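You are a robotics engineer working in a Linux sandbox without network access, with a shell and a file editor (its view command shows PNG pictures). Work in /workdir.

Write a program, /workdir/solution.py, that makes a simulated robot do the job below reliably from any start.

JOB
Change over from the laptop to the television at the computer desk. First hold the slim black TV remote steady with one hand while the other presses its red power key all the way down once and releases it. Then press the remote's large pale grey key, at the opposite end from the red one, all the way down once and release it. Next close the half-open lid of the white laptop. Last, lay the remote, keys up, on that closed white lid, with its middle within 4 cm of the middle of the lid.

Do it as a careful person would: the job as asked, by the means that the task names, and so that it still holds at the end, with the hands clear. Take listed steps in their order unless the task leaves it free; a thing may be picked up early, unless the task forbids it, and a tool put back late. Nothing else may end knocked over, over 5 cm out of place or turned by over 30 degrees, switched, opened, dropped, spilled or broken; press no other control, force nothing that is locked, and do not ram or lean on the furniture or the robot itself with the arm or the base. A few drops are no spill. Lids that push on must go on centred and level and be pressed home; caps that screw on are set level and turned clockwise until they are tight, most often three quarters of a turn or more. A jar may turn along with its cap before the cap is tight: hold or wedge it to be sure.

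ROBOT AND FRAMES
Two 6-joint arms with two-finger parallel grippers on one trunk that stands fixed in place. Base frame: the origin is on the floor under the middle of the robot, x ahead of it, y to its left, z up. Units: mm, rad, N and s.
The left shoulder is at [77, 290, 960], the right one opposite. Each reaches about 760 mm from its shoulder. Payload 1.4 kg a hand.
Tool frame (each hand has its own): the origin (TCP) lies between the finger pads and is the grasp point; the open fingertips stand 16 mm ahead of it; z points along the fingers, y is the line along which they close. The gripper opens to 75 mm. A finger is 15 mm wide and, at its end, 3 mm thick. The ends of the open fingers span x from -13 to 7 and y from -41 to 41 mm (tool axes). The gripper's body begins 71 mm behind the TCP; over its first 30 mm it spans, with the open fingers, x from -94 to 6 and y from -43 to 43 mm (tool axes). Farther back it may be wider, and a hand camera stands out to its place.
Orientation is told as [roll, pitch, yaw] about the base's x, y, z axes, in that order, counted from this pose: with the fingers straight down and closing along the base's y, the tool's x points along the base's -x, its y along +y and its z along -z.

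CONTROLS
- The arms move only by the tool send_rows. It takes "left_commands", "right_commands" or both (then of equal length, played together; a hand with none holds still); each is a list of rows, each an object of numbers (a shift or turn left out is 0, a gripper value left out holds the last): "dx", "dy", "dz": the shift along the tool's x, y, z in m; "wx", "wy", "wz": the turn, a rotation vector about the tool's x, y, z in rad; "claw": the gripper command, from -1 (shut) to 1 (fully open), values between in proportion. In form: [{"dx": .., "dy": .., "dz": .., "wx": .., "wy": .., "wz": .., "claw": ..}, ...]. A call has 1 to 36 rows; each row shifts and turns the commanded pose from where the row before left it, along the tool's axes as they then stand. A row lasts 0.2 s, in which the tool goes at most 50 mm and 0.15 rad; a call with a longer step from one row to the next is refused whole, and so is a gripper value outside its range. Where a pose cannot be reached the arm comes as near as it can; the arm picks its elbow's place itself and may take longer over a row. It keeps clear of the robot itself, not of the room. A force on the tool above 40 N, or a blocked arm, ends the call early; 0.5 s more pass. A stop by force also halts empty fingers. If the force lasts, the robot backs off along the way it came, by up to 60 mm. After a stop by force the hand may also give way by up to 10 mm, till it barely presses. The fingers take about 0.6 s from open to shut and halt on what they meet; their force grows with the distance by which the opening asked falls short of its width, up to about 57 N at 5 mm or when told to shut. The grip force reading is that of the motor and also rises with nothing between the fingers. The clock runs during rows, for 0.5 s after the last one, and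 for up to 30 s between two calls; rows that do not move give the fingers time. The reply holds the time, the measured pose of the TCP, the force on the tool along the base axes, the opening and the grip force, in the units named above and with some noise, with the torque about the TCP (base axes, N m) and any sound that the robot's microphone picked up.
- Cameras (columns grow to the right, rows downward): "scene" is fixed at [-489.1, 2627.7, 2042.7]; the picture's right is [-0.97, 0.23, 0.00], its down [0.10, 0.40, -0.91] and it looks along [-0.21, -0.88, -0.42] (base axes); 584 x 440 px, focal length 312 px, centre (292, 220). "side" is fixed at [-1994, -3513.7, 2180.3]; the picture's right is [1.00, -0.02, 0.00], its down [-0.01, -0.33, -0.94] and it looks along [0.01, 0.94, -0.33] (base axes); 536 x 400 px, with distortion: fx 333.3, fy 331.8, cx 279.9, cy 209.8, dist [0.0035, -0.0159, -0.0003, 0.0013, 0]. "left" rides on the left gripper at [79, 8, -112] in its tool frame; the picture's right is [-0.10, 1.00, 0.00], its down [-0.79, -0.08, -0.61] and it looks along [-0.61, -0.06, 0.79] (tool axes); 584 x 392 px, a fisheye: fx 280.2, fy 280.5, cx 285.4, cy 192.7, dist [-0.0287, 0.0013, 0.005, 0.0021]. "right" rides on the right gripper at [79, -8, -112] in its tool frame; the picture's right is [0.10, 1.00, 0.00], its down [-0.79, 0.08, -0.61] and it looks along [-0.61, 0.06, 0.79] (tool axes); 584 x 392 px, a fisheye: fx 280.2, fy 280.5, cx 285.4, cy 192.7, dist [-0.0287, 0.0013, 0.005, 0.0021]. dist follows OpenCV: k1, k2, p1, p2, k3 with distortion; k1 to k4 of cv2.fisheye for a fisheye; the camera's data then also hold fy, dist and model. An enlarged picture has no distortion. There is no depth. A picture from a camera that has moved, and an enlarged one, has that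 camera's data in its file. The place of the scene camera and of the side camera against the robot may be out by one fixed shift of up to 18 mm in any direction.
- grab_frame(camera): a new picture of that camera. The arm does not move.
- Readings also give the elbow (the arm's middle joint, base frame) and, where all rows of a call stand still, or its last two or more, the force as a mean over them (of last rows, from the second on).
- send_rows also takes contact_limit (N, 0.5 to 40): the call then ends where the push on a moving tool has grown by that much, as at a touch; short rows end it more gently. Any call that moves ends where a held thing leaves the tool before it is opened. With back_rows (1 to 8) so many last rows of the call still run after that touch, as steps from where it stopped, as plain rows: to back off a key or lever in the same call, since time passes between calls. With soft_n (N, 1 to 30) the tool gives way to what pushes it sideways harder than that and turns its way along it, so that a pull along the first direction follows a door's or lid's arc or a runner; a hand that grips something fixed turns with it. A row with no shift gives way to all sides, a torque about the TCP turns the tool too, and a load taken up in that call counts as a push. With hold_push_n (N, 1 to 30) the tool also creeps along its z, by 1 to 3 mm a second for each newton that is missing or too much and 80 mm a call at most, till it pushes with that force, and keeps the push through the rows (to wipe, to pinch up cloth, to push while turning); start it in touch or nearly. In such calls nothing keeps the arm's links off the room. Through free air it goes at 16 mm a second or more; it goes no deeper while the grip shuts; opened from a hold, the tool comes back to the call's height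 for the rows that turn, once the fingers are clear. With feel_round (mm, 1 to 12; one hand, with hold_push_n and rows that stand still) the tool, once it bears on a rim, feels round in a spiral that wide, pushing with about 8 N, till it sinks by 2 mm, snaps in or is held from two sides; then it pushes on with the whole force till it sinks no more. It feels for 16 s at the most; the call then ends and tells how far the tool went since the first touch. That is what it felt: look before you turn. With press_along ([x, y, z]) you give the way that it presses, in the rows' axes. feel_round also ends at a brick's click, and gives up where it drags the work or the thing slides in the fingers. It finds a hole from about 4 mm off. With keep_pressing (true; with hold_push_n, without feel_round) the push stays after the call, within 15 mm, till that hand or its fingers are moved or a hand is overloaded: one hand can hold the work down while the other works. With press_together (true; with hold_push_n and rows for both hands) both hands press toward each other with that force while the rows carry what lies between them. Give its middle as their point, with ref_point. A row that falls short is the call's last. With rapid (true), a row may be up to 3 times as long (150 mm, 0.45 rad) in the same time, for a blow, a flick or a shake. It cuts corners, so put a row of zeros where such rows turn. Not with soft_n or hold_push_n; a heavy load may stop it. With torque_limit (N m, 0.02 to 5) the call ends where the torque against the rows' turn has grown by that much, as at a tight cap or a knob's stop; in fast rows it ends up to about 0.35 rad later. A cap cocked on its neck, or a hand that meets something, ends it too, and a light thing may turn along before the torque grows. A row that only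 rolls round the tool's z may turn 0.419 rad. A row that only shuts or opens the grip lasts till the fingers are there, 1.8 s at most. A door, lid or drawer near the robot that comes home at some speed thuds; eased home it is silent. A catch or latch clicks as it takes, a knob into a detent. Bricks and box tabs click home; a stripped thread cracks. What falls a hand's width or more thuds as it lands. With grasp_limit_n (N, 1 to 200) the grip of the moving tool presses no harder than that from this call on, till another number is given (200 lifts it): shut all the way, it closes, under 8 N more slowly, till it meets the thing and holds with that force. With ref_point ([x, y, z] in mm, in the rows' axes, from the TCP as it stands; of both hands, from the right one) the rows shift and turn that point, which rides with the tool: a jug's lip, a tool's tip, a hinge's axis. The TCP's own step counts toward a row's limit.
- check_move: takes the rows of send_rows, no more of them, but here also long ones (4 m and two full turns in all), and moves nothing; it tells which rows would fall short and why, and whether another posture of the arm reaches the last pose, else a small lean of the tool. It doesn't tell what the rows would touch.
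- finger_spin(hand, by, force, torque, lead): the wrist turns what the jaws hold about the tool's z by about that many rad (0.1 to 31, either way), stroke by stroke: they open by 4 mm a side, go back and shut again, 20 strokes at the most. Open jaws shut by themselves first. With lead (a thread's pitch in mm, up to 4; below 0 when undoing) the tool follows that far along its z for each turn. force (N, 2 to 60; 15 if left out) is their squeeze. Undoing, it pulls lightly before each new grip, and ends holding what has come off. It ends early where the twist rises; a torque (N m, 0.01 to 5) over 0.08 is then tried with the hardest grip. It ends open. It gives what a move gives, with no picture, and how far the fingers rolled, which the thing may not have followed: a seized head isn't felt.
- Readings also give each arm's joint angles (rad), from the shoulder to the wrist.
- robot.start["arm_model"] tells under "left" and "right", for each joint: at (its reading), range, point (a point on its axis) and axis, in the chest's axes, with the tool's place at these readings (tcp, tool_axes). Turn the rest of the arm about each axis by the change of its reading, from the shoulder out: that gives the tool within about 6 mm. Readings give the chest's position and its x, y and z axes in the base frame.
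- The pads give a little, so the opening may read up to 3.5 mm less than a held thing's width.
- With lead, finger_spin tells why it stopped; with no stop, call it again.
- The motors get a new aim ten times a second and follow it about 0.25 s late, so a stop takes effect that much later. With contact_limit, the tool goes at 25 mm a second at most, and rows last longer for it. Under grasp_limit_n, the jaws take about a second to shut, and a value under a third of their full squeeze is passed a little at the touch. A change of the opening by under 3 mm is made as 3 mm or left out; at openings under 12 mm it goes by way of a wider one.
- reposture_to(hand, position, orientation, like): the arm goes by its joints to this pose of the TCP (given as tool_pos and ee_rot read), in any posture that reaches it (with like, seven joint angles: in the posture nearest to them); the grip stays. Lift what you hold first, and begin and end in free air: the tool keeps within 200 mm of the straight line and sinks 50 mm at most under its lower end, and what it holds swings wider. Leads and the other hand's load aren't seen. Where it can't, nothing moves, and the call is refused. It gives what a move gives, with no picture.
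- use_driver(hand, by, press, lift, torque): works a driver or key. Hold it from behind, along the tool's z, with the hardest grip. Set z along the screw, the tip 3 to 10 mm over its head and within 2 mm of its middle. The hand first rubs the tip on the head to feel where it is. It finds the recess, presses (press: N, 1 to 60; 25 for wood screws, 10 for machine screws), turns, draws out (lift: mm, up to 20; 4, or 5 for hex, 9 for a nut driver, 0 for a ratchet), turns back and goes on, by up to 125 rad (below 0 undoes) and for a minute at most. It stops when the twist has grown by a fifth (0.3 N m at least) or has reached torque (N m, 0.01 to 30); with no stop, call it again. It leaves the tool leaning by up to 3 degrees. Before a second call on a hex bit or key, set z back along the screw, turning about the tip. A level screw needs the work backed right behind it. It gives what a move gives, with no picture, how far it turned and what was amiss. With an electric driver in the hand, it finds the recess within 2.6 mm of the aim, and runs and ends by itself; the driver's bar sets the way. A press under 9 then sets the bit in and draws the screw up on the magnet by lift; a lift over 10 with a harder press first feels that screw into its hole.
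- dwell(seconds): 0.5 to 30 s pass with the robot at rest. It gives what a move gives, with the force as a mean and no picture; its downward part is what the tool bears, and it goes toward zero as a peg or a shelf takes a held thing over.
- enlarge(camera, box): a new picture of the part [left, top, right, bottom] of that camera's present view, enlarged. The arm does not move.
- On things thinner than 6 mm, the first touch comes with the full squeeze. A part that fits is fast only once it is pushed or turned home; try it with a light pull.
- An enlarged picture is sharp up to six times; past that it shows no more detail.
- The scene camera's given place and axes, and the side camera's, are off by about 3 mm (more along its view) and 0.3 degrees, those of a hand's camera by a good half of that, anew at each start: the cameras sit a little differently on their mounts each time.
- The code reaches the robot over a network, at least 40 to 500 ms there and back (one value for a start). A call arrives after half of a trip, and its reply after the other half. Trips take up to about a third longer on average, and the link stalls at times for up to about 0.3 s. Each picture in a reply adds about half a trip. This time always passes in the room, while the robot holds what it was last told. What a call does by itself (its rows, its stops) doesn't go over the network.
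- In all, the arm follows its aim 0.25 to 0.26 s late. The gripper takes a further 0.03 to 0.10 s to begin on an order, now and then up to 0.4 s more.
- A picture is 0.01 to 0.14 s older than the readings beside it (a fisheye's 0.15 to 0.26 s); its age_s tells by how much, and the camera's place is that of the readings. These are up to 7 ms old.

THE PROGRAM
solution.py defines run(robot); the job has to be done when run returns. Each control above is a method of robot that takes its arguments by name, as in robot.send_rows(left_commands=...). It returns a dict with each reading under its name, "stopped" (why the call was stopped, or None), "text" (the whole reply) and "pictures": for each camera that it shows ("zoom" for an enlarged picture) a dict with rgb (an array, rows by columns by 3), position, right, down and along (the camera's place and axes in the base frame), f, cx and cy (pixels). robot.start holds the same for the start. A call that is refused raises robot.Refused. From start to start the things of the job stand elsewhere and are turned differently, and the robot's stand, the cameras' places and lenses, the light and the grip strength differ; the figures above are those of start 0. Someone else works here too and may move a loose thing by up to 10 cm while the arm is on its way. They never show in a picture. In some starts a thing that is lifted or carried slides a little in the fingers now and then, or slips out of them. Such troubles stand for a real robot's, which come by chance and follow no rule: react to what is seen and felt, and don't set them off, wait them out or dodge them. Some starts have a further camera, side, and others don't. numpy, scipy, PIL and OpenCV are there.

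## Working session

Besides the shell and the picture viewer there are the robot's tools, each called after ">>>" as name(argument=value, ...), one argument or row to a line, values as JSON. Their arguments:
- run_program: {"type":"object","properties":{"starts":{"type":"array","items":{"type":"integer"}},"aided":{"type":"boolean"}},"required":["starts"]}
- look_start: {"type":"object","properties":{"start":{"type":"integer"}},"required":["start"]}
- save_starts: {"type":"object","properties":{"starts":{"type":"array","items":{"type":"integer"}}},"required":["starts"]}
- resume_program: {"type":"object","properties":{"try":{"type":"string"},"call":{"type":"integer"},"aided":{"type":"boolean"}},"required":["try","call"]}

Start 0 reads:
time: 0.0
left_tool_pos: [306.4, 129.0, 1008.9]
left_ee_rot: [-0.01, 0.002, -0.005]
left_force: [0.0, 0.8, -0.5]
left_torque: [0.01, -0.02, -0.01]
left_finger_gap: 75.0
left_finger_force: 0.1
left_joint angles: [0.527, 0.253, 0.0, 1.426, 1.459, 1.562, 0.524]
left_elbow: [133.9, 257.0, 1216.0]
right_tool_pos: [258.4, -470.8, 1005.6]
right_ee_rot: [-0.012, -0.002, -0.005]
right_force: [0.0, -0.2, 0.4]
right_torque: [0.02, 0.01, 0.02]
right_finger_gap: 75.0
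right_finger_force: 0.1
right_joint angles: [-0.609, 0.089, 0.0, 1.63, 1.414, 1.58, -0.604]
right_elbow: [96.0, -325.1, 1223.0]
chest position: [0.0, -0.2, 960.0]
chest axes: [[1.0, 0.0, 0.0], [0.0, 1.0, 0.0], [0.0, 0.0, 1.0]]
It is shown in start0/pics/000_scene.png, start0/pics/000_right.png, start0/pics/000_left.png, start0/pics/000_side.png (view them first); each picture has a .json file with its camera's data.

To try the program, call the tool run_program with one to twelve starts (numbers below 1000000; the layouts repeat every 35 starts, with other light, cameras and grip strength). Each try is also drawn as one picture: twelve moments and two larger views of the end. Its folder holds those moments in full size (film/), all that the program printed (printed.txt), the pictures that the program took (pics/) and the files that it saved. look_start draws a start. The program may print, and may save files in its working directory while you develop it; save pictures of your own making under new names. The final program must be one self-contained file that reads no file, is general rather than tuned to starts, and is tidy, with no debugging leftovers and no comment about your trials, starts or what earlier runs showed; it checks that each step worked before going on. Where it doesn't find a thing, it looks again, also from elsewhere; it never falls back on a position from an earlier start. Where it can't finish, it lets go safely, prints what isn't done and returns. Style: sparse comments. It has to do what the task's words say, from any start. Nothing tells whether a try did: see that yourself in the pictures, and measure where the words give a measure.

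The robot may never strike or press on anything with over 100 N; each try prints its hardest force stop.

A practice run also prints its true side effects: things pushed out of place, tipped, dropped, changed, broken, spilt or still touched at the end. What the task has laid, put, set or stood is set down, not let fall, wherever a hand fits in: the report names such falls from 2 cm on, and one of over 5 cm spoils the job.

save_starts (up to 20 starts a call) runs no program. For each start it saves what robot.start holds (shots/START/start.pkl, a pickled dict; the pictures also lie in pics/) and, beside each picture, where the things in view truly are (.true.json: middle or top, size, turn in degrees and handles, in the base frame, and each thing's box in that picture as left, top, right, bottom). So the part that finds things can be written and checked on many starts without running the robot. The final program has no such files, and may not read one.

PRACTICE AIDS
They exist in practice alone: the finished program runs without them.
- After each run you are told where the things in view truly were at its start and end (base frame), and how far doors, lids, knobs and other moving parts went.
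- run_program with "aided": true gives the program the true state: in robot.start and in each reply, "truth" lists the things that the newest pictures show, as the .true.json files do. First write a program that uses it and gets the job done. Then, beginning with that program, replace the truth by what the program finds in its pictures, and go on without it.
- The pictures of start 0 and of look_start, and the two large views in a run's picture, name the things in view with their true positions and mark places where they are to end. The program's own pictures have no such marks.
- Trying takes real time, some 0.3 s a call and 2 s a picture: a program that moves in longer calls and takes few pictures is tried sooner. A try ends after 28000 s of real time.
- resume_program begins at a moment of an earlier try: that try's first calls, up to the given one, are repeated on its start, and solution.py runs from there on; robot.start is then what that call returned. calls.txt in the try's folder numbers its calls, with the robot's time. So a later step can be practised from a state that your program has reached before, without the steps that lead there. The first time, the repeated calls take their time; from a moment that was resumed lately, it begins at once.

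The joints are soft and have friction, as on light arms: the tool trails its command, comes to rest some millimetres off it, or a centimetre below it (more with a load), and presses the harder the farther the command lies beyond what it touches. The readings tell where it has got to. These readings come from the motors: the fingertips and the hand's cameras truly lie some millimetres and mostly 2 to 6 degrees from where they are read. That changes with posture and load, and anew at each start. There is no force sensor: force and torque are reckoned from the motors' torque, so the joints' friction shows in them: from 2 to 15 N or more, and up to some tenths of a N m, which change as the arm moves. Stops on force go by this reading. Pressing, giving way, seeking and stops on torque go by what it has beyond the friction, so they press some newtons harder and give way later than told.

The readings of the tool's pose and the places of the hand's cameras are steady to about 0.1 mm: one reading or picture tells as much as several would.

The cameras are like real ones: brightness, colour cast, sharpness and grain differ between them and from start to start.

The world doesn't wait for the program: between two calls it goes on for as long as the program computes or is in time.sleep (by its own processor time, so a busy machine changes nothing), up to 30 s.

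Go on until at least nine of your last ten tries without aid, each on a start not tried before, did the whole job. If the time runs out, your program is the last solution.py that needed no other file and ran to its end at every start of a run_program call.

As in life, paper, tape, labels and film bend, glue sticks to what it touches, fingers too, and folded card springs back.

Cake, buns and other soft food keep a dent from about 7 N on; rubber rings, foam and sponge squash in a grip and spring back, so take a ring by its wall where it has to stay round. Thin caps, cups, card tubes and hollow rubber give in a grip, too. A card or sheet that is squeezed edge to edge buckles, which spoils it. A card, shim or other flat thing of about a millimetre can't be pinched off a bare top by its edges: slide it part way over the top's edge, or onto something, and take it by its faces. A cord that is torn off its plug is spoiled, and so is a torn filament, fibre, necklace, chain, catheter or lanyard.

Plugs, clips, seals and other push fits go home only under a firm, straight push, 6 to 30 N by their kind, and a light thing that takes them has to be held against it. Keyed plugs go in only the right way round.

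```bash
cd /workdir; ls -laR . | head -50; for f in start0/pics/*.json; do echo $f; cat $f; echo; done; nproc; free -g; python3 -c "import cv2, numpy, scipy; print(cv2.__version__, numpy.__version__, scipy.__version__)"; pip list 2>/dev/null
```

```text
.:
total 16
drwxr-xr-x  4 agent agent 4096 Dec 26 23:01 .
drwxr-xr-x 22 root  root  4096 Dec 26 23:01 ..
drwxr-xr-x  2 agent agent 4096 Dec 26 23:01 pics
drwxr-xr-x  3 agent agent 4096 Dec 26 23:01 start0

./pics:
total 8
drwxr-xr-x 2 agent agent 4096 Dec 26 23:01 .
drwxr-xr-x 4 agent agent 4096 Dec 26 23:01 ..

./start0:
total 12
drwxr-xr-x 3 agent agent 4096 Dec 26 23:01 .
drwxr-xr-x 4 agent agent 4096 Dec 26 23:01 ..
drwxr-xr-x 2 agent agent 4096 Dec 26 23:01 pics

./start0/pics:
total 1380
drwxr-xr-x 2 agent agent   4096 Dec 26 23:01 .
drwxr-xr-x 3 agent agent   4096 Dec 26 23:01 ..
-rw-r--r-- 1 agent agent    272 Jan  1  1970 000_left.json
-rw-r--r-- 1 agent agent 281724 Jan  1  1970 000_left.png
-rw-r--r-- 1 agent agent    273 Jan  1  1970 000_right.json
-rw-r--r-- 1 agent agent 308846 Jan  1  1970 000_right.png
-rw-r--r-- 1 agent agent    197 Jan  1  1970 000_scene.json
-rw-r--r-- 1 agent agent 442956 Jan  1  1970 000_scene.png
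-rw-r--r-- 1 agent agent    279 Jan  1  1970 000_side.json
-rw-r--r-- 1 agent agent 344529 Jan  1  1970 000_side.png
start0/pics/000_left.json
{"position": [228.2, 138.4, 1121.3], "right": [0.1023, 0.9947, -0.0099], "down": [0.7876, -0.0749, 0.6118], "along": [0.6077, -0.0705, -0.791], "f": 280.2, "cx": 285.4, "cy": 192.7, "fy": 280.5, "dist": [-0.0287, 0.0013, 0.005, 0.0021], "model": "fisheye", "age_s": 0.176}
start0/pics/000_right.json
{"position": [179.1, -476.6, 1117.5], "right": [-0.0911, 0.9957, -0.0119], "down": [0.7865, 0.0793, 0.6124], "along": [0.6108, 0.0464, -0.7904], "f": 280.2, "cx": 285.4, "cy": 192.7, "fy": 280.5, "dist": [-0.0287, 0.0013, 0.005, 0.0021], "model": "fisheye", "age_s": 0.202}
start0/pics/000_scene.json
{"position": [-489.1, 2627.7, 2042.7], "right": [-0.9721, 0.2348, 0.0], "down": [0.0976, 0.4042, -0.9094], "along": [-0.2135, -0.884, -0.4158], "f": 312.2, "cx": 292.0, "cy": 220.0, "age_s": 0.043}
start0/pics/000_side.json
{"position": [-1994.0, -3513.7, 2180.3], "right": [0.9999, -0.0153, 0.0], "down": [-0.0051, -0.3337, -0.9427], "along": [0.0145, 0.9425, -0.3338], "f": 333.3, "cx": 279.9, "cy": 209.8, "fy": 331.8, "dist": [0.0035, -0.0159, -0.0003, 0.0013, 0], "model": "radial", "age_s": 0.023}
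2
               total        used        free      shared  buff/cache   available
Mem:               3           0           3           0           0           3
Swap:              0           0           0
4.12.0 2.3.5 1.16.1
```

View /workdir/start0/pics/000_scene.png

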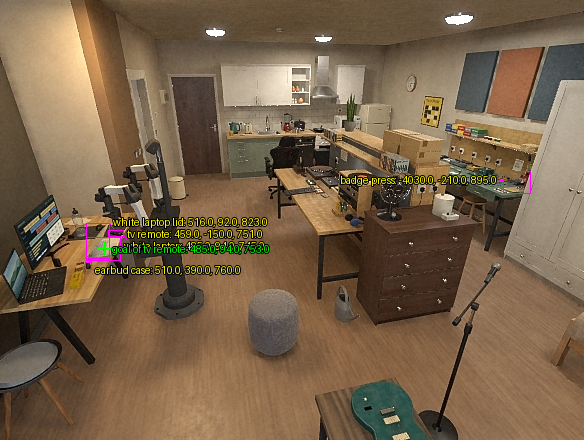

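View /workdir/start0/pics/000_right.png

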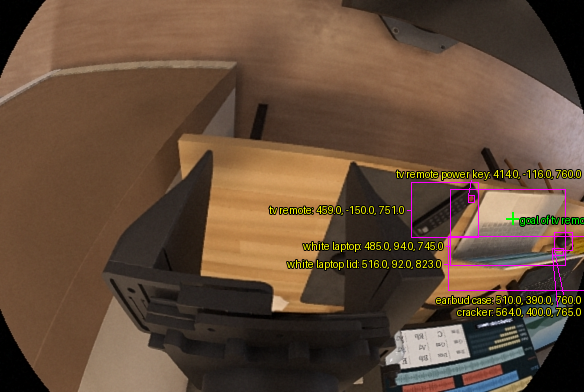

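View /workdir/start0/pics/000_left.png

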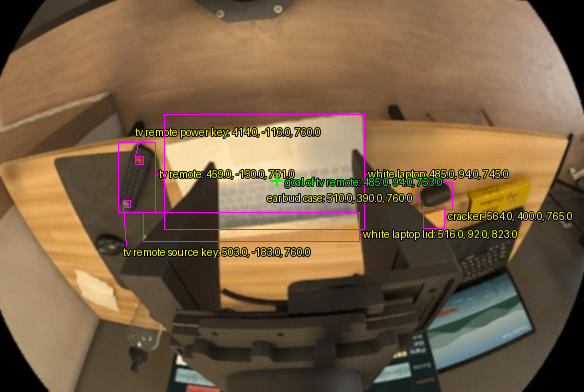

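View /workdir/start0/pics/000_side.png

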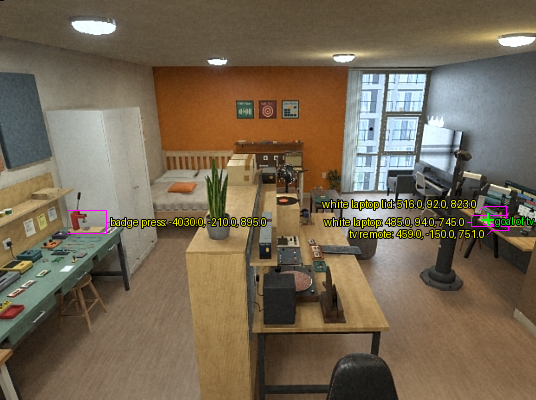

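>>> save_starts(
  starts=[0,1,2,3,4,5,6,7,8,9,10,11,12,13,14,15,16,17,18,19],
)

```text
shots/0: start.pkl, pics/000_scene.true.json, pics/000_right.true.json, pics/000_left.true.json, pics/000_side.true.json
shots/1: start.pkl, pics/000_scene.true.json, pics/000_right.true.json, pics/000_left.true.json
shots/2: start.pkl, pics/000_scene.true.json, pics/000_right.true.json, pics/000_left.true.json, pics/000_side.true.json
shots/3: start.pkl, pics/000_scene.true.json, pics/000_right.true.json, pics/000_left.true.json, pics/000_side.true.json
shots/4: start.pkl, pics/000_scene.true.json, pics/000_right.true.json, pics/000_left.true.json, pics/000_side.true.json
shots/5: start.pkl, pics/000_scene.true.json, pics/000_right.true.json, pics/000_left.true.json, pics/000_side.true.json
shots/6: start.pkl, pics/000_scene.true.json, pics/000_right.true.json, pics/000_left.true.json, pics/000_side.true.json
shots/7: start.pkl, pics/000_scene.true.json, pics/000_right.true.json, pics/000_left.true.json, pics/000_side.true.json
shots/8: start.pkl, pics/000_scene.true.json, pics/000_right.true.json, pics/000_left.true.json, pics/000_side.true.json
shots/9: start.pkl, pics/000_scene.true.json, pics/000_right.true.json, pics/000_left.true.json, pics/000_side.true.json
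shots/10: start.pkl, pics/000_scene.true.json, pics/000_right.true.json, pics/000_left.true.json, pics/000_side.true.json
shots/11: start.pkl, pics/000_scene.true.json, pics/000_right.true.json, pics/000_left.true.json, pics/000_side.true.json
shots/12: start.pkl, pics/000_scene.true.json, pics/000_right.true.json, pics/000_left.true.json, pics/000_side.true.json
shots/13: start.pkl, pics/000_scene.true.json, pics/000_right.true.json, pics/000_left.true.json, pics/000_side.true.json
shots/14: start.pkl, pics/000_scene.true.json, pics/000_right.true.json, pics/000_left.true.json, pics/000_side.true.json
shots/15: start.pkl, pics/000_scene.true.json, pics/000_right.true.json, pics/000_left.true.json, pics/000_side.true.json
shots/16: start.pkl, pics/000_scene.true.json, pics/000_right.true.json, pics/000_left.true.json, pics/000_side.true.json
shots/17: start.pkl, pics/000_scene.true.json, pics/000_right.true.json, pics/000_left.true.json, pics/000_side.true.json
shots/18: start.pkl, pics/000_scene.true.json, pics/000_right.true.json, pics/000_left.true.json, pics/000_side.true.json
shots/19: start.pkl, pics/000_scene.true.json, pics/000_right.true.json, pics/000_left.true.json, pics/000_side.true.json
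```

>>> look_start(
  start=1,
)

```text
time: 0.0
left_tool_pos: [255.2, 96.5, 1008.7]
left_ee_rot: [-0.009, 0.002, 0.0]
left_force: [0.0, 0.5, 0.4]
left_torque: [0.0, -0.01, -0.01]
left_finger_gap: 74.9
left_finger_force: 0.0
left_joint angles: [0.702, 0.162, 0.0, 1.536, 1.438, 1.564, 0.702]
left_elbow: [108.1, 260.0, 1221.0]
right_tool_pos: [302.2, -143.2, 1008.3]
right_ee_rot: [-0.004, -0.007, 0.003]
right_force: [0.0, -1.2, -0.6]
right_torque: [-0.02, 0.05, 0.0]
right_finger_gap: 74.9
right_finger_force: 0.0
right_joint angles: [0.504, 0.209, 0.0, 1.48, 1.449, 1.576, 0.501]
right_elbow: [126.0, -264.2, 1217.9]
chest position: [0.0, -0.1, 960.0]
chest axes: [[1.0, 0.0004, 0.0], [-0.0004, 1.0, 0.0], [0.0, 0.0, 1.0]]
head pan, tilt: [-0.052, 0.929]
pictures: runs/002_start1/pics/000_scene.png, runs/002_start1/pics/000_right.png, runs/002_start1/pics/000_left.png
```

>>> save_starts(
  starts=[20,21,22,23,24,25,26,27,28,29,30,31,32,33,34],
)

```text
shots/20: start.pkl, pics/000_scene.true.json, pics/000_right.true.json, pics/000_left.true.json, pics/000_side.true.json
shots/21: start.pkl, pics/000_scene.true.json, pics/000_right.true.json, pics/000_left.true.json, pics/000_side.true.json
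shots/22: start.pkl, pics/000_scene.true.json, pics/000_right.true.json, pics/000_left.true.json, pics/000_side.true.json
shots/23: start.pkl, pics/000_scene.true.json, pics/000_right.true.json, pics/000_left.true.json, pics/000_side.true.json
shots/24: start.pkl, pics/000_scene.true.json, pics/000_right.true.json, pics/000_left.true.json, pics/000_side.true.json
shots/25: start.pkl, pics/000_scene.true.json, pics/000_right.true.json, pics/000_left.true.json, pics/000_side.true.json
shots/26: start.pkl, pics/000_scene.true.json, pics/000_right.true.json, pics/000_left.true.json, pics/000_side.true.json
shots/27: start.pkl, pics/000_scene.true.json, pics/000_right.true.json, pics/000_left.true.json, pics/000_side.true.json
shots/28: start.pkl, pics/000_scene.true.json, pics/000_right.true.json, pics/000_left.true.json, pics/000_side.true.json
shots/29: start.pkl, pics/000_scene.true.json, pics/000_right.true.json, pics/000_left.true.json, pics/000_side.true.json
shots/30: start.pkl, pics/000_scene.true.json, pics/000_right.true.json, pics/000_left.true.json, pics/000_side.true.json
shots/31: start.pkl, pics/000_scene.true.json, pics/000_right.true.json, pics/000_left.true.json, pics/000_side.true.json
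shots/32: start.pkl, pics/000_scene.true.json, pics/000_right.true.json, pics/000_left.true.json, pics/000_side.true.json
shots/33: start.pkl, pics/000_scene.true.json, pics/000_right.true.json, pics/000_left.true.json, pics/000_side.true.json
shots/34: start.pkl, pics/000_scene.true.json, pics/000_right.true.json, pics/000_left.true.json, pics/000_side.true.json
```

```bash
cd /workdir; ls -R shots/0; cat shots/0/pics/000_left.true.json; echo; python3 -c "
import pickle
s=pickle.load(open('shots/0/start.pkl','rb'))
for k,v in s.items():
    if k=='pictures':
        for c,p in v.items(): print(c,{a:(b if a!='rgb' else b.shape) for a,b in p.items()})
    else: print(k,v)
"
```

```text
shots/0:
pics
start.pkl

shots/0/pics:
000_left.json
000_left.png
000_left.true.json
000_right.json
000_right.png
000_right.true.json
000_scene.json
000_scene.png
000_scene.true.json
000_side.json
000_side.png
000_side.true.json
{"time_s": 0.0, "things": [{"name": "tv remote", "centre": [459.0, -150.0, 751.0], "size": [40.0, 150.0, 18.0], "yaw": 53.0, "tilt": 0, "foot_top_z": [742.0, 760.0], "box": [118, 142, 155, 212]}, {"name": "badge press", "centre": [-4030.0, -210.0, 895.0], "size": [150.0, 360.0, 230.0], "yaw": 90.0, "tilt": 0, "foot_top_z": [780.0, 1010.0]}, {"name": "tv remote power key", "centre": [414.0, -116.0, 760.0], "handles": [[414.0, -116.0, 763.0]], "moves": "slides", "axis": [0.0, 0.0, -1.0], "now": -0.0, "shut_open": [0.0, 2.0], "box": [135, 156, 143, 164]}, {"name": "tv remote source key", "centre": [503.0, -183.0, 760.0], "handles": [[503.0, -183.0, 763.0]], "moves": "slides", "axis": [0.0, 0.0, -1.0], "now": -0.0, "shut_open": [0.0, 2.0], "box": [123, 200, 130, 207]}, {"name": "white laptop lid", "centre": [516.0, 92.0, 823.0], "handles": [[443.0, 89.0, 896.0]], "moves":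 "turns", "axis": [-0.11, 0.99, 0.0], "pivot": [584.0, 105.0, 753.0], "now": 44.7, "shut_open": [0.0, 110.0], "box": [143, 212, 359, 241]}, {"name": "white laptop", "centre": [485.0, 94.0, 745.0], "size": [312.0, 205.0, 10.0], "yaw": -84.0, "tilt": 0, "foot_top_z": [740.0, 750.0], "box": [164, 114, 364, 229]}, {"name": "earbud case", "centre": [510.0, 390.0, 760.0], "size": [60.0, 30.0, 40.0], "yaw": -70.0, "tilt": 0, "foot_top_z": [740.0, 780.0], "box": [419, 182, 452, 209]}, {"name": "cracker", "centre": [564.0, 400.0, 765.0], "size": [44.0, 44.0, 8.0], "yaw": -74.0, "tilt": 0, "foot_top_z": [761.0, 769.0], "box": [423, 207, 444, 228]}]}
stopped None
text time: 0.0
left_tool_pos: [306.4, 129.0, 1008.9]
left_ee_rot: [-0.01, 0.002, -0.005]
left_force: [0.0, 0.8, -0.5]
left_torque: [0.01, -0.02, -0.01]
left_finger_gap: 75.0
left_finger_force: 0.1
left_joint angles: [0.527, 0.253, 0.0, 1.426, 1.459, 1.562, 0.524]
left_elbow: [133.9, 257.0, 1216.0]
right_tool_pos: [258.4, -470.8, 1005.6]
right_ee_rot: [-0.012, -0.002, -0.005]
right_force: [0.0, -0.2, 0.4]
right_torque: [0.02, 0.01, 0.02]
right_finger_gap: 75.0
right_finger_force: 0.1
right_joint angles: [-0.609, 0.089, 0.0, 1.63, 1.414, 1.58, -0.604]
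right_elbow: [96.0, -325.1, 1223.0]
chest position: [0.0, -0.2, 960.0]
chest axes: [[1.0, 0.0, 0.0], [0.0, 1.0, 0.0], [0.0, 0.0, 1.0]]
time 0.0
left_tool_pos [306.4, 129.0, 1008.9]
left_ee_rot [-0.01, 0.002, -0.005]
left_force [0.0, 0.8, -0.5]
left_torque [0.01, -0.02, -0.01]
left_finger_gap 75.0
left_finger_force 0.1
left_joint angles [0.527, 0.253, 0.0, 1.426, 1.459, 1.562, 0.524]
left_elbow [133.9, 257.0, 1216.0]
right_tool_pos [258.4, -470.8, 1005.6]
right_ee_rot [-0.012, -0.002, -0.005]
right_force [0.0, -0.2, 0.4]
right_torque [0.02, 0.01, 0.02]
right_finger_gap 75.0
right_finger_force 0.1
right_joint angles [-0.609, 0.089, 0.0, 1.63, 1.414, 1.58, -0.604]
right_elbow [96.0, -325.1, 1223.0]
chest position [0.0, -0.2, 960.0]
chest axes [[1.0, 0.0, 0.0], [0.0, 1.0, 0.0], [0.0, 0.0, 1.0]]
scene {'position': array([-489.1, 2627.7, 2042.7]), 'right': array([-0.9721,  0.2348,  0.    ]), 'down': array([ 0.0976,  0.4042, -0.9094]), 'along': array([-0.2135, -0.884 , -0.4158]), 'f': 312.2, 'cx': 292.0, 'cy': 220.0, 'age_s': 0.043, 'rgb': (440, 584, 3)}
right {'position': array([ 179.1, -476.6, 1117.5]), 'right': array([-0.0911,  0.9957, -0.0119]), 'down': array([0.7865, 0.0793, 0.6124]), 'along': array([ 0.6108,  0.0464, -0.7904]), 'f': 280.2, 'cx': 285.4, 'cy': 192.7, 'fy': 280.5, 'dist': array([-0.0287,  0.0013,  0.005 ,  0.0021]), 'model': 'fisheye', 'age_s': 0.202, 'rgb': (392, 584, 3)}
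left {'position': array([ 228.2,  138.4, 1121.3]), 'right': array([ 0.1023,  0.9947, -0.0099]), 'down': array([ 0.7876, -0.0749,  0.6118]), 'along': array([ 0.6077, -0.0705, -0.791 ]), 'f': 280.2, 'cx': 285.4, 'cy': 192.7, 'fy': 280.5, 'dist': array([-0.0287,  0.0013,  0.005 ,  0.0021]), 'model': 'fisheye', 'age_s': 0.176, 'rgb': (392, 584, 3)}
side {'position': array([-1994. , -3513.7,  2180.3]), 'right': array([ 0.9999, -0.0153,  0.    ]), 'down': array([-0.0051, -0.3337, -0.9427]), 'along': array([ 0.0145,  0.9425, -0.3338]), 'f': 333.3, 'cx': 279.9, 'cy': 209.8, 'fy': 331.8, 'dist': array([ 0.0035, -0.0159, -0.0003,  0.0013,  0.    ]), 'model': 'radial', 'age_s': 0.023, 'rgb': (400, 536, 3)}
arm_model {'left': {'at': [0.52796, 0.2522, 0.0, 1.42558, 1.45979, 1.5619, 0.52342], 'range': [[-2.58309, 3.01942], [-1.53589, 2.05949], [0.0, 0.0], [0.03491, 3.05433], [-1.53589, 1.53589], [0.03491, 3.10669], [-2.05949, 2.05949]], 'point': [[60.0, 300.0, -40.9], [77.3, 289.9, 0.0], [77.3, 289.9, 0.0], [134.2, 256.7, 255.6], [350.2, 130.8, 289.1], [384.5, 110.7, 215.3], [350.4, 130.3, 179.8]], 'axis': [[0.0, 0.0, -1.0], [0.5038, 0.8638, 0.0], [0.0, 0.0, 0.0], [0.5038, 0.8638, 0.0], [0.5038, 0.8638, 0.0], [0.8638, -0.5038, 0.0039], [0.0011, 0.0097, 1.0]], 'slides': [False, False, False, False, False, False, False], 'tcp': [306.2, 129.2, 48.9], 'tool_axes': [[-1.0, 0.0045, 0.0011], [0.0045, 0.9999, -0.0097], [-0.0011, -0.0097, -1.0]]}, 'right': {'at': [-0.60929, 0.08936, 0.0, 1.62961, 1.41407, 1.57952, -0.60336], 'range': [[-2.58309, 3.01942], [-1.53589, 2.05949], [0.0, 0.0], [0.03491, 3.05433], [-1.53589, 1.53589], [0.03491, 3.10669], [-2.05949, 2.05949]], 'point': [[60.0, -300.0, -40.9], [76.4, -311.4, 0.0], [76.4, -311.4, 0.0], [95.7, -324.9, 262.9], [301.7, -468.6, 286.1], [334.6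, -491.6, 212.5], [302.3, -469.4, 176.8]], 'axis': [[0.0, 0.0, 1.0], [0.5723, 0.8201, 0.0], [0.0, 0.0, 0.0], [0.5723, 0.8201, 0.0], [0.5723, 0.8201, 0.0], [-0.82, 0.5722, -0.0085], [0.0019, -0.012, -0.9999]], 'slides': [False, False, False, False, False, False, False], 'tcp': [258.5, -470.8, 45.7], 'tool_axes': [[-1.0, 0.006, -0.002], [0.006, 0.9999, -0.012], [0.0019, -0.012, -0.9999]]}}
```

```bash
cd /workdir; cat > tab.py <<'E'
import json,pickle,numpy as np
for i in range(35):
    s=pickle.load(open(f'shots/{i}/start.pkl','rb'))
    T={}
    for c in ['scene','left','right']:
        for t in json.load(open(f'shots/{i}/pics/000_{c}.true.json'))['things']: T[t['name']]=t
    r=T.get('tv remote');l=T.get('white laptop');lid=T.get('white laptop lid');p=T.get('tv remote power key');q=T.get('tv remote source key')
    print(i,'L',np.round(s['left_tool_pos']),'R',np.round(s['right_tool_pos']),'rem',r['centre'],r['size'],r['yaw'],'pk',p and p['centre'],'sk',q and q['centre'],'lap',l['centre'],l['size'],l['yaw'],'lid',lid['now'],lid['handles'],lid['pivot'])
    print('     ',[(k,v['centre']) for k,v in T.items() if 'remote' not in k and 'white lap' not in k])
E
python3 tab.py
```

```text
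0 L [ 306.  129. 1009.] R [ 258. -471. 1006.] rem [459.0, -150.0, 751.0] [40.0, 150.0, 18.0] 53.0 pk [414.0, -116.0, 760.0] sk [503.0, -183.0, 760.0] lap [485.0, 94.0, 745.0] [312.0, 205.0, 10.0] -84.0 lid 44.7 [[443.0, 89.0, 896.0]] [584.0, 105.0, 753.0]
      [('badge press', [-4030.0, -210.0, 895.0]), ('earbud case', [510.0, 390.0, 760.0]), ('cracker', [564.0, 400.0, 765.0])]
1 L [ 255.   96. 1009.] R [ 302. -143. 1008.] rem [341.0, -153.0, 751.0] [40.0, 150.0, 18.0] 80.0 pk [286.0, -143.0, 760.0] sk [395.0, -163.0, 760.0] lap [497.0, 101.0, 745.0] [312.0, 205.0, 10.0] -33.0 lid 44.7 [[474.0, 66.0, 896.0]] [551.0, 185.0, 753.0]
      [('black bottle cap', [422.0, -269.0, 981.0]), ('clear sports bottle', [422.0, -269.0, 856.0]), ('grey mouse pad', [306.0, -218.0, 741.0]), ('computer mouse', [269.0, -269.0, 760.0]), ('monitor power key', [537.0, -301.0, 806.0]), ('black charger', [497.0, -298.0, 756.0]), ('small grey cup', [492.0, -421.0, 765.0]), ('tied charging lead', [591.0, -308.0, 751.0]), ('monitor', [740.0, -120.0, 943.0])]
2 L [ 306.  132. 1008.] R [ 260. -463. 1006.] rem [608.0, -164.0, 751.0] [40.0, 150.0, 18.0] 56.0 pk None sk None lap [540.0, 121.0, 745.0] [312.0, 205.0, 10.0] -85.0 lid 44.7 [[497.0, 117.0, 896.0]] [639.0, 131.0, 753.0]
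      [('badge press', [-4030.0, -210.0, 895.0]), ('earbud case', [510.0, 390.0, 760.0]), ('cracker', [564.0, 400.0, 757.0])]
3 L [ 256.   91. 1008.] R [ 268. -460. 1006.] rem [562.0, -156.0, 751.0] [40.0, 150.0, 18.0] 102.0 pk None sk None lap [579.0, 99.0, 745.0] [312.0, 205.0, 10.0] -131.0 lid 44.7 [[547.0, 127.0, 896.0]] [654.0, 33.0, 753.0]
      [('badge press', [-3980.0, -210.0, 895.0])]
4 L [ 301.  146. 1008.] R [ 273. -453. 1006.] rem [482.0, -177.0, 751.0] [40.0, 150.0, 18.0] 60.0 pk [434.0, -149.0, 760.0] sk None lap [533.0, 183.0, 745.0] [312.0, 205.0, 10.0] -87.0 lid 44.7 [[490.0, 180.0, 896.0]] [632.0, 189.0, 753.0]
      [('badge press', [-4030.0, -160.0, 895.0]), ('earbud case', [510.0, 440.0, 760.0])]
5 L [ 292.  159. 1008.] R [ 263. -463. 1006.] rem [607.0, -172.0, 751.0] [40.0, 150.0, 18.0] 106.0 pk None sk None lap [603.0, 189.0, 745.0] [312.0, 205.0, 10.0] 0.0 lid 44.7 [[603.0, 146.0, 896.0]] [603.0, 288.0, 753.0]
      [('badge press', [-3980.0, -210.0, 895.0])]
6 L [ 261.   84. 1009.] R [ 244. -483. 1006.] rem [588.0, -196.0, 751.0] [40.0, 150.0, 18.0] 94.0 pk None sk None lap [520.0, 62.0, 745.0] [312.0, 205.0, 10.0] 69.0 lid 44.7 [[560.0, 47.0, 896.0]] [427.0, 97.0, 753.0]
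      [('badge press', [-4030.0, -260.0, 895.0]), ('earbud case', [510.0, 340.0, 760.0])]
7 L [ 295.  159. 1008.] R [ 287. -427. 1006.] rem [533.0, -132.0, 751.0] [40.0, 150.0, 18.0] 85.0 pk [477.0, -128.0, 760.0] sk None lap [571.0, 224.0, 745.0] [312.0, 205.0, 10.0] -125.0 lid 44.7 [[536.0, 248.0, 896.0]] [653.0, 168.0, 753.0]
      [('badge press', [-3980.0, -110.0, 895.0])]
8 L [ 306.  133. 1008.] R [ 255.  -99. 1007.] rem [296.0, -87.0, 751.0] [40.0, 150.0, 18.0] 18.0 pk [279.0, -34.0, 760.0] sk [313.0, -139.0, 760.0] lap [498.0, 132.0, 745.0] [312.0, 205.0, 10.0] 39.0 lid 44.7 [[525.0, 99.0, 896.0]] [436.0, 210.0, 753.0]
      [('badge press', [-2964.0, 3089.0, 895.0]), ('black bottle cap', [422.0, -269.0, 981.0]), ('clear sports bottle', [422.0, -269.0, 856.0]), ('grey mouse pad', [306.0, -218.0, 741.0]), ('computer mouse', [269.0, -269.0, 760.0]), ('black charger', [497.0, -298.0, 756.0]), ('monitor power key', [537.0, -301.0, 806.0])]
9 L [ 302.  145. 1008.] R [ 268. -451. 1005.] rem [611.0, -117.0, 751.0] [40.0, 150.0, 18.0] 36.0 pk None sk None lap [612.0, 196.0, 745.0] [312.0, 205.0, 10.0] 7.0 lid 44.7 [[618.0, 154.0, 896.0]] [599.0, 295.0, 753.0]
      [('badge press', [-3930.0, -60.0, 895.0])]
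10 L [ 278.  186. 1008.] R [ 276. -444. 1006.] rem [550.0, -82.0, 751.0] [40.0, 150.0, 18.0] 138.0 pk None sk None lap [576.0, 208.0, 745.0] [312.0, 205.0, 10.0] -4.0 lid 44.7 [[573.0, 165.0, 896.0]] [583.0, 307.0, 753.0]
      [('badge press', [-3980.0, -110.0, 895.0])]
11 L [ 302.  145. 1008.] R [ 263. -465. 1005.] rem [548.0, -157.0, 751.0] [40.0, 150.0, 18.0] 96.0 pk None sk None lap [543.0, 99.0, 745.0] [312.0, 205.0, 10.0] 106.0 lid 44.7 [[584.0, 111.0, 896.0]] [447.0, 71.0, 753.0]
      [('badge press', [-4030.0, -210.0, 895.0]), ('earbud case', [510.0, 390.0, 760.0]), ('cracker', [564.0, 400.0, 765.0]), ('cracker tray', [563.0, 405.0, 752.0])]
12 L [ 304.  133. 1009.] R [ 304. -145. 1012.] rem [620.0, -111.0, 751.0] [40.0, 150.0, 18.0] 116.0 pk None sk None lap [623.0, 131.0, 745.0] [312.0, 205.0, 10.0] 33.0 lid 44.7 [[647.0, 95.0, 896.0]] [568.0, 214.0, 753.0]
      [('badge press', [-3930.0, -160.0, 895.0])]
13 L [ 262.   75. 1008.] R [ 285. -172. 1008.] rem [497.0, -179.0, 751.0] [40.0, 150.0, 18.0] 16.0 pk None sk None lap [531.0, 87.0, 745.0] [312.0, 205.0, 10.0] 81.0 lid 44.7 [[573.0, 81.0, 896.0]] [433.0, 102.0, 753.0]
      [('badge press', [-4080.0, -210.0, 895.0]), ('grey mouse pad', [571.0, -238.0, 741.0]), ('black bottle cap', [688.0, -192.0, 981.0]), ('computer mouse', [580.0, -300.0, 760.0]), ('clear sports bottle', [688.0, -192.0, 856.0])]
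14 L [ 252.  100. 1009.] R [ 283. -177. 1008.] rem [381.0, -207.0, 751.0] [40.0, 150.0, 18.0] 72.0 pk [328.0, -189.0, 760.0] sk [433.0, -224.0, 760.0] lap [593.0, 36.0, 745.0] [312.0, 205.0, 10.0] 148.0 lid 44.7 [[616.0, 72.0, 896.0]] [540.0, -48.0, 753.0]
      [('badge press', [-2893.0, 3018.0, 895.0]), ('black bottle cap', [492.0, -339.0, 981.0]), ('grey mouse pad', [377.0, -289.0, 741.0]), ('computer mouse', [340.0, -339.0, 760.0]), ('clear sports bottle', [492.0, -339.0, 856.0]), ('black charger', [567.0, -369.0, 756.0])]
15 L [ 302.  141. 1009.] R [ 264. -457. 1005.] rem [544.0, -168.0, 751.0] [40.0, 150.0, 18.0] 133.0 pk None sk None lap [537.0, 142.0, 745.0] [312.0, 205.0, 10.0] 91.0 lid 44.7 [[580.0, 143.0, 896.0]] [438.0, 140.0, 753.0]
      [('badge press', [-3980.0, -210.0, 895.0]), ('earbud case', [560.0, 390.0, 760.0])]
16 L [ 258.   86. 1009.] R [ 328. -220. 1008.] rem [379.0, -211.0, 751.0] [40.0, 150.0, 18.0] 65.0 pk [328.0, -187.0, 760.0] sk [429.0, -234.0, 760.0] lap [556.0, 6.0, 745.0] [312.0, 205.0, 10.0] 139.0 lid 44.7 [[584.0, 38.0, 896.0]] [491.0, -70.0, 753.0]
      [('badge press', [-2892.0, 3019.0, 895.0]), ('black bottle cap', [492.0, -339.0, 981.0]), ('clear sports bottle', [492.0, -339.0, 856.0]), ('computer mouse', [339.0, -339.0, 760.0]), ('grey mouse pad', [377.0, -289.0, 741.0]), ('black charger', [567.0, -369.0, 756.0]), ('small grey cup', [562.0, -491.0, 765.0]), ('tied charging lead', [662.0, -379.0, 751.0])]
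17 L [ 286.  171. 1008.] R [ 272. -454. 1006.] rem [540.0, -153.0, 751.0] [40.0, 150.0, 18.0] 116.0 pk None sk None lap [586.0, 222.0, 745.0] [312.0, 205.0, 10.0] -17.0 lid 44.7 [[574.0, 181.0, 896.0]] [615.0, 317.0, 753.0]
      [('badge press', [-3980.0, -110.0, 895.0])]
18 L [ 308.  125. 1009.] R [ 257. -470. 1007.] rem [563.0, -187.0, 751.0] [40.0, 150.0, 18.0] 94.0 pk [507.0, -191.0, 760.0] sk None lap [534.0, 96.0, 745.0] [312.0, 205.0, 10.0] 93.0 lid 44.6 [[577.0, 98.0, 896.0]] [435.0, 91.0, 753.0]
      [('badge press', [-3980.0, -210.0, 895.0]), ('earbud case', [560.0, 390.0, 760.0])]
19 L [ 297.  153. 1008.] R [ 283. -432. 1005.] rem [399.0, -95.0, 751.0] [40.0, 150.0, 18.0] 88.0 pk [343.0, -93.0, 760.0] sk [454.0, -97.0, 760.0] lap [508.0, 183.0, 745.0] [312.0, 205.0, 10.0] -88.0 lid 44.7 [[465.0, 182.0, 896.0]] [607.0, 186.0, 753.0]
      [('badge press', [-4130.0, -160.0, 895.0]), ('computer mouse', [530.0, -250.0, 760.0]), ('earbud case', [410.0, 440.0, 760.0]), ('cracker', [464.0, 450.0, 748.0]), ('grey mouse pad', [521.0, -188.0, 741.0]), ('cracker tray', [463.0, 455.0, 752.0])]
20 L [ 264.   72. 1008.] R [ 306. -135. 1008.] rem [331.0, -143.0, 751.0] [40.0, 150.0, 18.0] 74.0 pk [277.0, -127.0, 760.0] sk [384.0, -158.0, 760.0] lap [578.0, 24.0, 745.0] [312.0, 205.0, 10.0] 124.0 lid 44.7 [[613.0, 47.0, 896.0]] [495.0, -32.0, 753.0]
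      [('badge press', [-2893.0, 3018.0, 895.0]), ('black bottle cap', [492.0, -339.0, 981.0]), ('grey mouse pad', [377.0, -289.0, 741.0]), ('clear sports bottle', [492.0, -339.0, 856.0]), ('computer mouse', [340.0, -339.0, 760.0]), ('black charger', [567.0, -369.0, 756.0])]
21 L [ 253.  103. 1008.] R [ 259. -466. 1007.] rem [548.0, -179.0, 751.0] [40.0, 150.0, 18.0] 88.0 pk None sk None lap [509.0, 103.0, 745.0] [312.0, 205.0, 10.0] -108.0 lid 44.7 [[468.0, 116.0, 896.0]] [603.0, 72.0, 753.0]
      [('badge press', [-4030.0, -210.0, 895.0])]
22 L [ 260.   86. 1008.] R [ 296. -153. 1008.] rem [301.0, -145.0, 751.0] [40.0, 150.0, 18.0] 45.0 pk [261.0, -105.0, 760.0] sk [339.0, -184.0, 760.0] lap [465.0, 108.0, 745.0] [312.0, 205.0, 10.0] -47.0 lid 44.7 [[433.0, 79.0, 896.0]] [538.0, 176.0, 753.0]
      [('clear sports bottle', [422.0, -269.0, 856.0]), ('grey mouse pad', [306.0, -218.0, 741.0]), ('computer mouse', [269.0, -269.0, 760.0]), ('black charger', [497.0, -298.0, 756.0]), ('small grey cup', [492.0, -421.0, 765.0]), ('tied charging lead', [591.0, -308.0, 751.0]), ('monitor', [740.0, -120.0, 943.0])]
23 L [ 255.   96. 1009.] R [ 264. -464. 1010.] rem [545.0, -145.0, 751.0] [40.0, 150.0, 18.0] 61.0 pk None sk None lap [559.0, 115.0, 745.0] [312.0, 205.0, 10.0] -85.0 lid 44.7 [[516.0, 111.0, 896.0]] [658.0, 123.0, 753.0]
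      [('badge press', [-4030.0, -210.0, 895.0])]
24 L [ 308.  128. 1009.] R [ 265. -462. 1007.] rem [508.0, -135.0, 751.0] [40.0, 150.0, 18.0] 100.0 pk [453.0, -144.0, 760.0] sk None lap [523.0, 153.0, 745.0] [312.0, 205.0, 10.0] -41.0 lid 44.7 [[495.0, 121.0, 896.0]] [588.0, 228.0, 753.0]
      [('badge press', [-4030.0, -160.0, 895.0]), ('earbud case', [510.0, 440.0, 760.0])]
25 L [ 305.  135. 1009.] R [ 277. -442. 1005.] rem [500.0, -155.0, 751.0] [40.0, 150.0, 18.0] 122.0 pk [452.0, -184.0, 760.0] sk None lap [504.0, 176.0, 745.0] [312.0, 205.0, 10.0] -108.0 lid 44.7 [[463.0, 189.0, 896.0]] [599.0, 145.0, 753.0]
      [('badge press', [-4030.0, -160.0, 895.0]), ('earbud case', [510.0, 440.0, 760.0])]
26 L [ 290.  165. 1009.] R [ 261.  -83. 1008.] rem [292.0, -101.0, 751.0] [40.0, 150.0, 18.0] 45.0 pk [253.0, -61.0, 760.0] sk [331.0, -140.0, 760.0] lap [536.0, 120.0, 745.0] [312.0, 205.0, 10.0] -51.0 lid 44.7 [[503.0, 93.0, 896.0]] [613.0, 183.0, 753.0]
      [('badge press', [-2963.0, 3090.0, 895.0]), ('black bottle cap', [421.0, -269.0, 981.0]), ('clear sports bottle', [421.0, -269.0, 856.0]), ('grey mouse pad', [306.0, -218.0, 741.0]), ('computer mouse', [269.0, -269.0, 760.0]), ('monitor power key', [537.0, -301.0, 806.0]), ('black charger', [496.0, -298.0, 756.0])]
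27 L [ 258.   88. 1008.] R [ 280. -183. 1008.] rem [373.0, -114.0, 751.0] [40.0, 150.0, 18.0] 47.0 pk [332.0, -75.0, 760.0] sk [413.0, -151.0, 760.0] lap [576.0, 38.0, 745.0] [312.0, 205.0, 10.0] -46.0 lid 44.7 [[545.0, 9.0, 896.0]] [647.0, 108.0, 753.0]
      [('badge press', [-2893.0, 3018.0, 895.0]), ('black bottle cap', [492.0, -339.0, 981.0]), ('computer mouse', [340.0, -339.0, 760.0]), ('grey mouse pad', [377.0, -289.0, 741.0]), ('clear sports bottle', [492.0, -339.0, 856.0]), ('black charger', [567.0, -369.0, 756.0])]
28 L [ 282.  180. 1008.] R [ 277. -443. 1006.] rem [502.0, -113.0, 751.0] [40.0, 150.0, 18.0] 123.0 pk [455.0, -144.0, 760.0] sk None lap [481.0, 157.0, 745.0] [312.0, 205.0, 10.0] -94.0 lid 44.7 [[438.0, 160.0, 896.0]] [580.0, 150.0, 753.0]
      [('badge press', [-4080.0, -160.0, 895.0]), ('earbud case', [460.0, 440.0, 760.0]), ('computer mouse', [580.0, -250.0, 760.0]), ('cracker', [514.0, 450.0, 748.0]), ('cracker tray', [513.0, 455.0, 752.0])]
29 L [ 301.  148. 1008.] R [ 270. -452. 1006.] rem [418.0, -117.0, 751.0] [40.0, 150.0, 18.0] 85.0 pk [362.0, -112.0, 760.0] sk [473.0, -122.0, 760.0] lap [481.0, 134.0, 745.0] [312.0, 205.0, 10.0] -81.0 lid 44.7 [[439.0, 127.0, 896.0]] [579.0, 150.0, 753.0]
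      [('badge press', [-4080.0, -210.0, 895.0]), ('earbud case', [460.0, 390.0, 760.0]), ('cracker', [514.0, 400.0, 748.0]), ('cracker tray', [513.0, 405.0, 752.0]), ('computer mouse', [580.0, -300.0, 760.0])]
30 L [ 287.  168. 1008.] R [ 275. -445. 1008.] rem [540.0, -102.0, 751.0] [40.0, 150.0, 18.0] 92.0 pk None sk None lap [550.0, 157.0, 745.0] [312.0, 205.0, 10.0] 93.0 lid 44.7 [[593.0, 159.0, 896.0]] [451.0, 152.0, 753.0]
      [('badge press', [-4030.0, -160.0, 895.0]), ('earbud case', [510.0, 440.0, 760.0])]
31 L [ 256.   92. 1009.] R [ 269. -458. 1007.] rem [514.0, -140.0, 751.0] [40.0, 150.0, 18.0] 94.0 pk None sk None lap [516.0, 139.0, 745.0] [312.0, 205.0, 10.0] -86.0 lid 44.7 [[473.0, 136.0, 896.0]] [615.0, 147.0, 753.0]
      [('badge press', [-4030.0, -210.0, 895.0])]
32 L [ 305.  138. 1009.] R [ 274. -445. 1006.] rem [489.0, -131.0, 751.0] [40.0, 150.0, 18.0] 70.0 pk [437.0, -111.0, 760.0] sk [541.0, -150.0, 760.0] lap [512.0, 154.0, 745.0] [312.0, 205.0, 10.0] 112.0 lid 44.7 [[551.0, 170.0, 896.0]] [420.0, 116.0, 753.0]
      [('badge press', [-4030.0, -160.0, 895.0]), ('earbud case', [510.0, 440.0, 760.0])]
33 L [ 261.   79. 1009.] R [ 252. -477. 1006.] rem [480.0, -212.0, 751.0] [40.0, 150.0, 18.0] 27.0 pk None sk None lap [501.0, 105.0, 745.0] [312.0, 205.0, 10.0] -89.0 lid 44.7 [[458.0, 104.0, 896.0]] [600.0, 107.0, 753.0]
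      [('badge press', [-4080.0, -210.0, 895.0]), ('earbud case', [460.0, 390.0, 760.0]), ('computer mouse', [580.0, -300.0, 760.0])]
34 L [ 306.  137. 1009.] R [ 294. -154. 1008.] rem [457.0, -160.0, 751.0] [40.0, 150.0, 18.0] 47.0 pk [416.0, -122.0, 760.0] sk [497.0, -198.0, 760.0] lap [542.0, 103.0, 745.0] [312.0, 205.0, 10.0] 83.0 lid 44.7 [[584.0, 98.0, 896.0]] [443.0, 115.0, 753.0]
      [('badge press', [-4080.0, -210.0, 895.0]), ('earbud case', [460.0, 390.0, 760.0]), ('grey mouse pad', [571.0, -238.0, 741.0]), ('black bottle cap', [688.0, -192.0, 981.0]), ('computer mouse', [580.0, -300.0, 760.0]), ('cracker', [514.0, 400.0, 748.0]), ('cracker tray', [513.0, 405.0, 752.0]), ('clear sports bottle', [688.0, -192.0, 856.0])]
```

```bash
cd /workdir; mkdir -p tmp; cat > mont.py <<'E'
import pickle,numpy as np,cv2,sys
for k in range(0,35,6):
    rows=[]
    for i in range(k,min(k+6,35)):
        s=pickle.load(open(f'shots/{i}/start.pkl','rb'))
        ims=[]
        for c in ['right','left']:
            im=s['pictures'][c]['rgb'][:,:,::-1].copy()
            im=cv2.resize(im,(584,392))
            cv2.putText(im,f'{i} {c}',(5,20),0,0.7,(0,255,0),2)
            ims.append(im)
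        rows.append(np.hstack(ims))
    while len(rows)<6: rows.append(rows[0]*0)
    cv2.imwrite(f'tmp/m{k}.png',np.hstack([np.vstack(rows[:3]),np.vstack(rows[3:])]))
E
python3 mont.py; python3 -c "
import pickle
for i in range(35):
    s=pickle.load(open(f'/workdir/shots/{i}/start.pkl','rb'))
    p=s['pictures']['left'];q=s['pictures']['scene']
    print(i,p['rgb'].shape,p['f'],p.get('model'),p.get('dist'),q['position'],q['f'],q['rgb'].shape)
"
```

```text
0 (392, 584, 3) 280.2 fisheye [-0.0287  0.0013  0.005   0.0021] [-489.1 2627.7 2042.7] 312.2 (440, 584, 3)
1 (392, 584, 3) 280.2 fisheye [-0.0287  0.0013  0.005   0.0021] [  38.7   -4.5 1483.6] 256.2 (440, 584, 3)
2 (392, 584, 3) 280.2 fisheye [-0.0287  0.0013  0.005   0.0021] [-1754.5 -3300.4  1441.8] 298.7 (440, 584, 3)
3 (392, 584, 3) 280.2 fisheye [-0.0287  0.0013  0.005   0.0021] [ 450.6 1638.8 1935.7] 282.4 (440, 584, 3)
4 (392, 584, 3) 280.2 fisheye [-0.0287  0.0013  0.005   0.0021] [ 538.  1022.8 2318.2] 302.8 (440, 584, 3)
5 (392, 584, 3) 280.2 fisheye [-0.0287  0.0013  0.005   0.0021] [-1595.1 -2922.2  1663. ] 271.3 (440, 584, 3)
6 (392, 584, 3) 280.2 fisheye [-0.0287  0.0013  0.005   0.0021] [-1072.  -3669.7  1517.5] 339.9 (440, 584, 3)
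7 (392, 584, 3) 280.2 fisheye [-0.0287  0.0013  0.005   0.0021] [ 420.4 1942.3 1450.1] 264.5 (440, 584, 3)
8 (392, 584, 3) 280.2 fisheye [-0.0287  0.0013  0.005   0.0021] [1689.6 1349.7 2251.4] 343.9 (440, 584, 3)
9 (392, 584, 3) 280.2 fisheye [-0.0287  0.0013  0.005   0.0021] [ -543.  -3951.   1936.2] 415.0 (440, 584, 3)
10 (392, 584, 3) 280.2 fisheye [-0.0287  0.0013  0.005   0.0021] [   18.4 -2151.6  2026.9] 271.3 (440, 584, 3)
11 (392, 584, 3) 280.2 fisheye [-0.0287  0.0013  0.005   0.0021] [ 829.3 1647.6 1902.2] 398.3 (440, 584, 3)
12 (392, 584, 3) 280.2 fisheye [-0.0287  0.0013  0.005   0.0021] [-1806.4 -2844.6  1404.7] 256.7 (440, 584, 3)
13 (392, 584, 3) 280.2 fisheye [-0.0287  0.0013  0.005   0.0021] [ 186.7 1781.8 2094.9] 253.3 (440, 584, 3)
14 (392, 584, 3) 280.2 fisheye [-0.0287  0.0013  0.005   0.0021] [2862.1 1791.4 1936.9] 496.3 (440, 584, 3)
15 (392, 584, 3) 280.2 fisheye [-0.0287  0.0013  0.005   0.0021] [  251.3 -1820.   2040.7] 240.9 (440, 584, 3)
16 (392, 584, 3) 280.2 fisheye [-0.0287  0.0013  0.005   0.0021] [1762.  2058.8 2156.8] 318.1 (440, 584, 3)
17 (392, 584, 3) 280.2 fisheye [-0.0287  0.0013  0.005   0.0021] [-1216.  -3095.2  2070.3] 316.3 (440, 584, 3)
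18 (392, 584, 3) 280.2 fisheye [-0.0287  0.0013  0.005   0.0021] [ -591.1 -4017.9  1521.5] 398.3 (440, 584, 3)
19 (392, 584, 3) 280.2 fisheye [-0.0287  0.0013  0.005   0.0021] [-283.  2225.7 1956.5] 246.8 (440, 584, 3)
20 (392, 584, 3) 280.2 fisheye [-0.0287  0.0013  0.005   0.0021] [1580.2 1522.2 1875. ] 263.3 (440, 584, 3)
21 (392, 584, 3) 280.2 fisheye [-0.0287  0.0013  0.005   0.0021] [ 119.8 1936.6 1809.3] 262.6 (440, 584, 3)
22 (392, 584, 3) 280.2 fisheye [-0.0287  0.0013  0.005   0.0021] [-309.7 4170.  1756.1] 604.4 (440, 584, 3)
23 (392, 584, 3) 280.2 fisheye [-0.0287  0.0013  0.005   0.0021] [-2107.4 -3229.9  1780.3] 300.9 (440, 584, 3)
24 (392, 584, 3) 280.2 fisheye [-0.0287  0.0013  0.005   0.0021] [-1586.3 -2967.8  1356.5] 278.5 (440, 584, 3)
25 (392, 584, 3) 280.2 fisheye [-0.0287  0.0013  0.005   0.0021] [-1283.7  2631.6  1968. ] 263.6 (440, 584, 3)
26 (392, 584, 3) 280.2 fisheye [-0.0287  0.0013  0.005   0.0021] [1428.4 1320.  2101.5] 270.8 (440, 584, 3)
27 (392, 584, 3) 280.2 fisheye [-0.0287  0.0013  0.005   0.0021] [ 721.1 3616.1 1587.1] 284.0 (440, 584, 3)
28 (392, 584, 3) 280.2 fisheye [-0.0287  0.0013  0.005   0.0021] [-730.5 2855.9 1863.2] 305.6 (440, 584, 3)
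29 (392, 584, 3) 280.2 fisheye [-0.0287  0.0013  0.005   0.0021] [-1629.9 -3464.3  2318.7] 351.3 (440, 584, 3)
30 (392, 584, 3) 280.2 fisheye [-0.0287  0.0013  0.005   0.0021] [ 737.  1902.6 1609.9] 371.3 (440, 584, 3)
31 (392, 584, 3) 280.2 fisheye [-0.0287  0.0013  0.005   0.0021] [-1332.   3060.   1642.1] 330.7 (440, 584, 3)
32 (392, 584, 3) 280.2 fisheye [-0.0287  0.0013  0.005   0.0021] [-396.1 2864.  1437.5] 305.2 (440, 584, 3)
33 (392, 584, 3) 280.2 fisheye [-0.0287  0.0013  0.005   0.0021] [-1325.7 -2882.1  1632.7] 262.1 (440, 584, 3)
34 (392, 584, 3) 280.2 fisheye [-0.0287  0.0013  0.005   0.0021] [  72.4 2441.8 2038.6] 325.5 (440, 584, 3)
```

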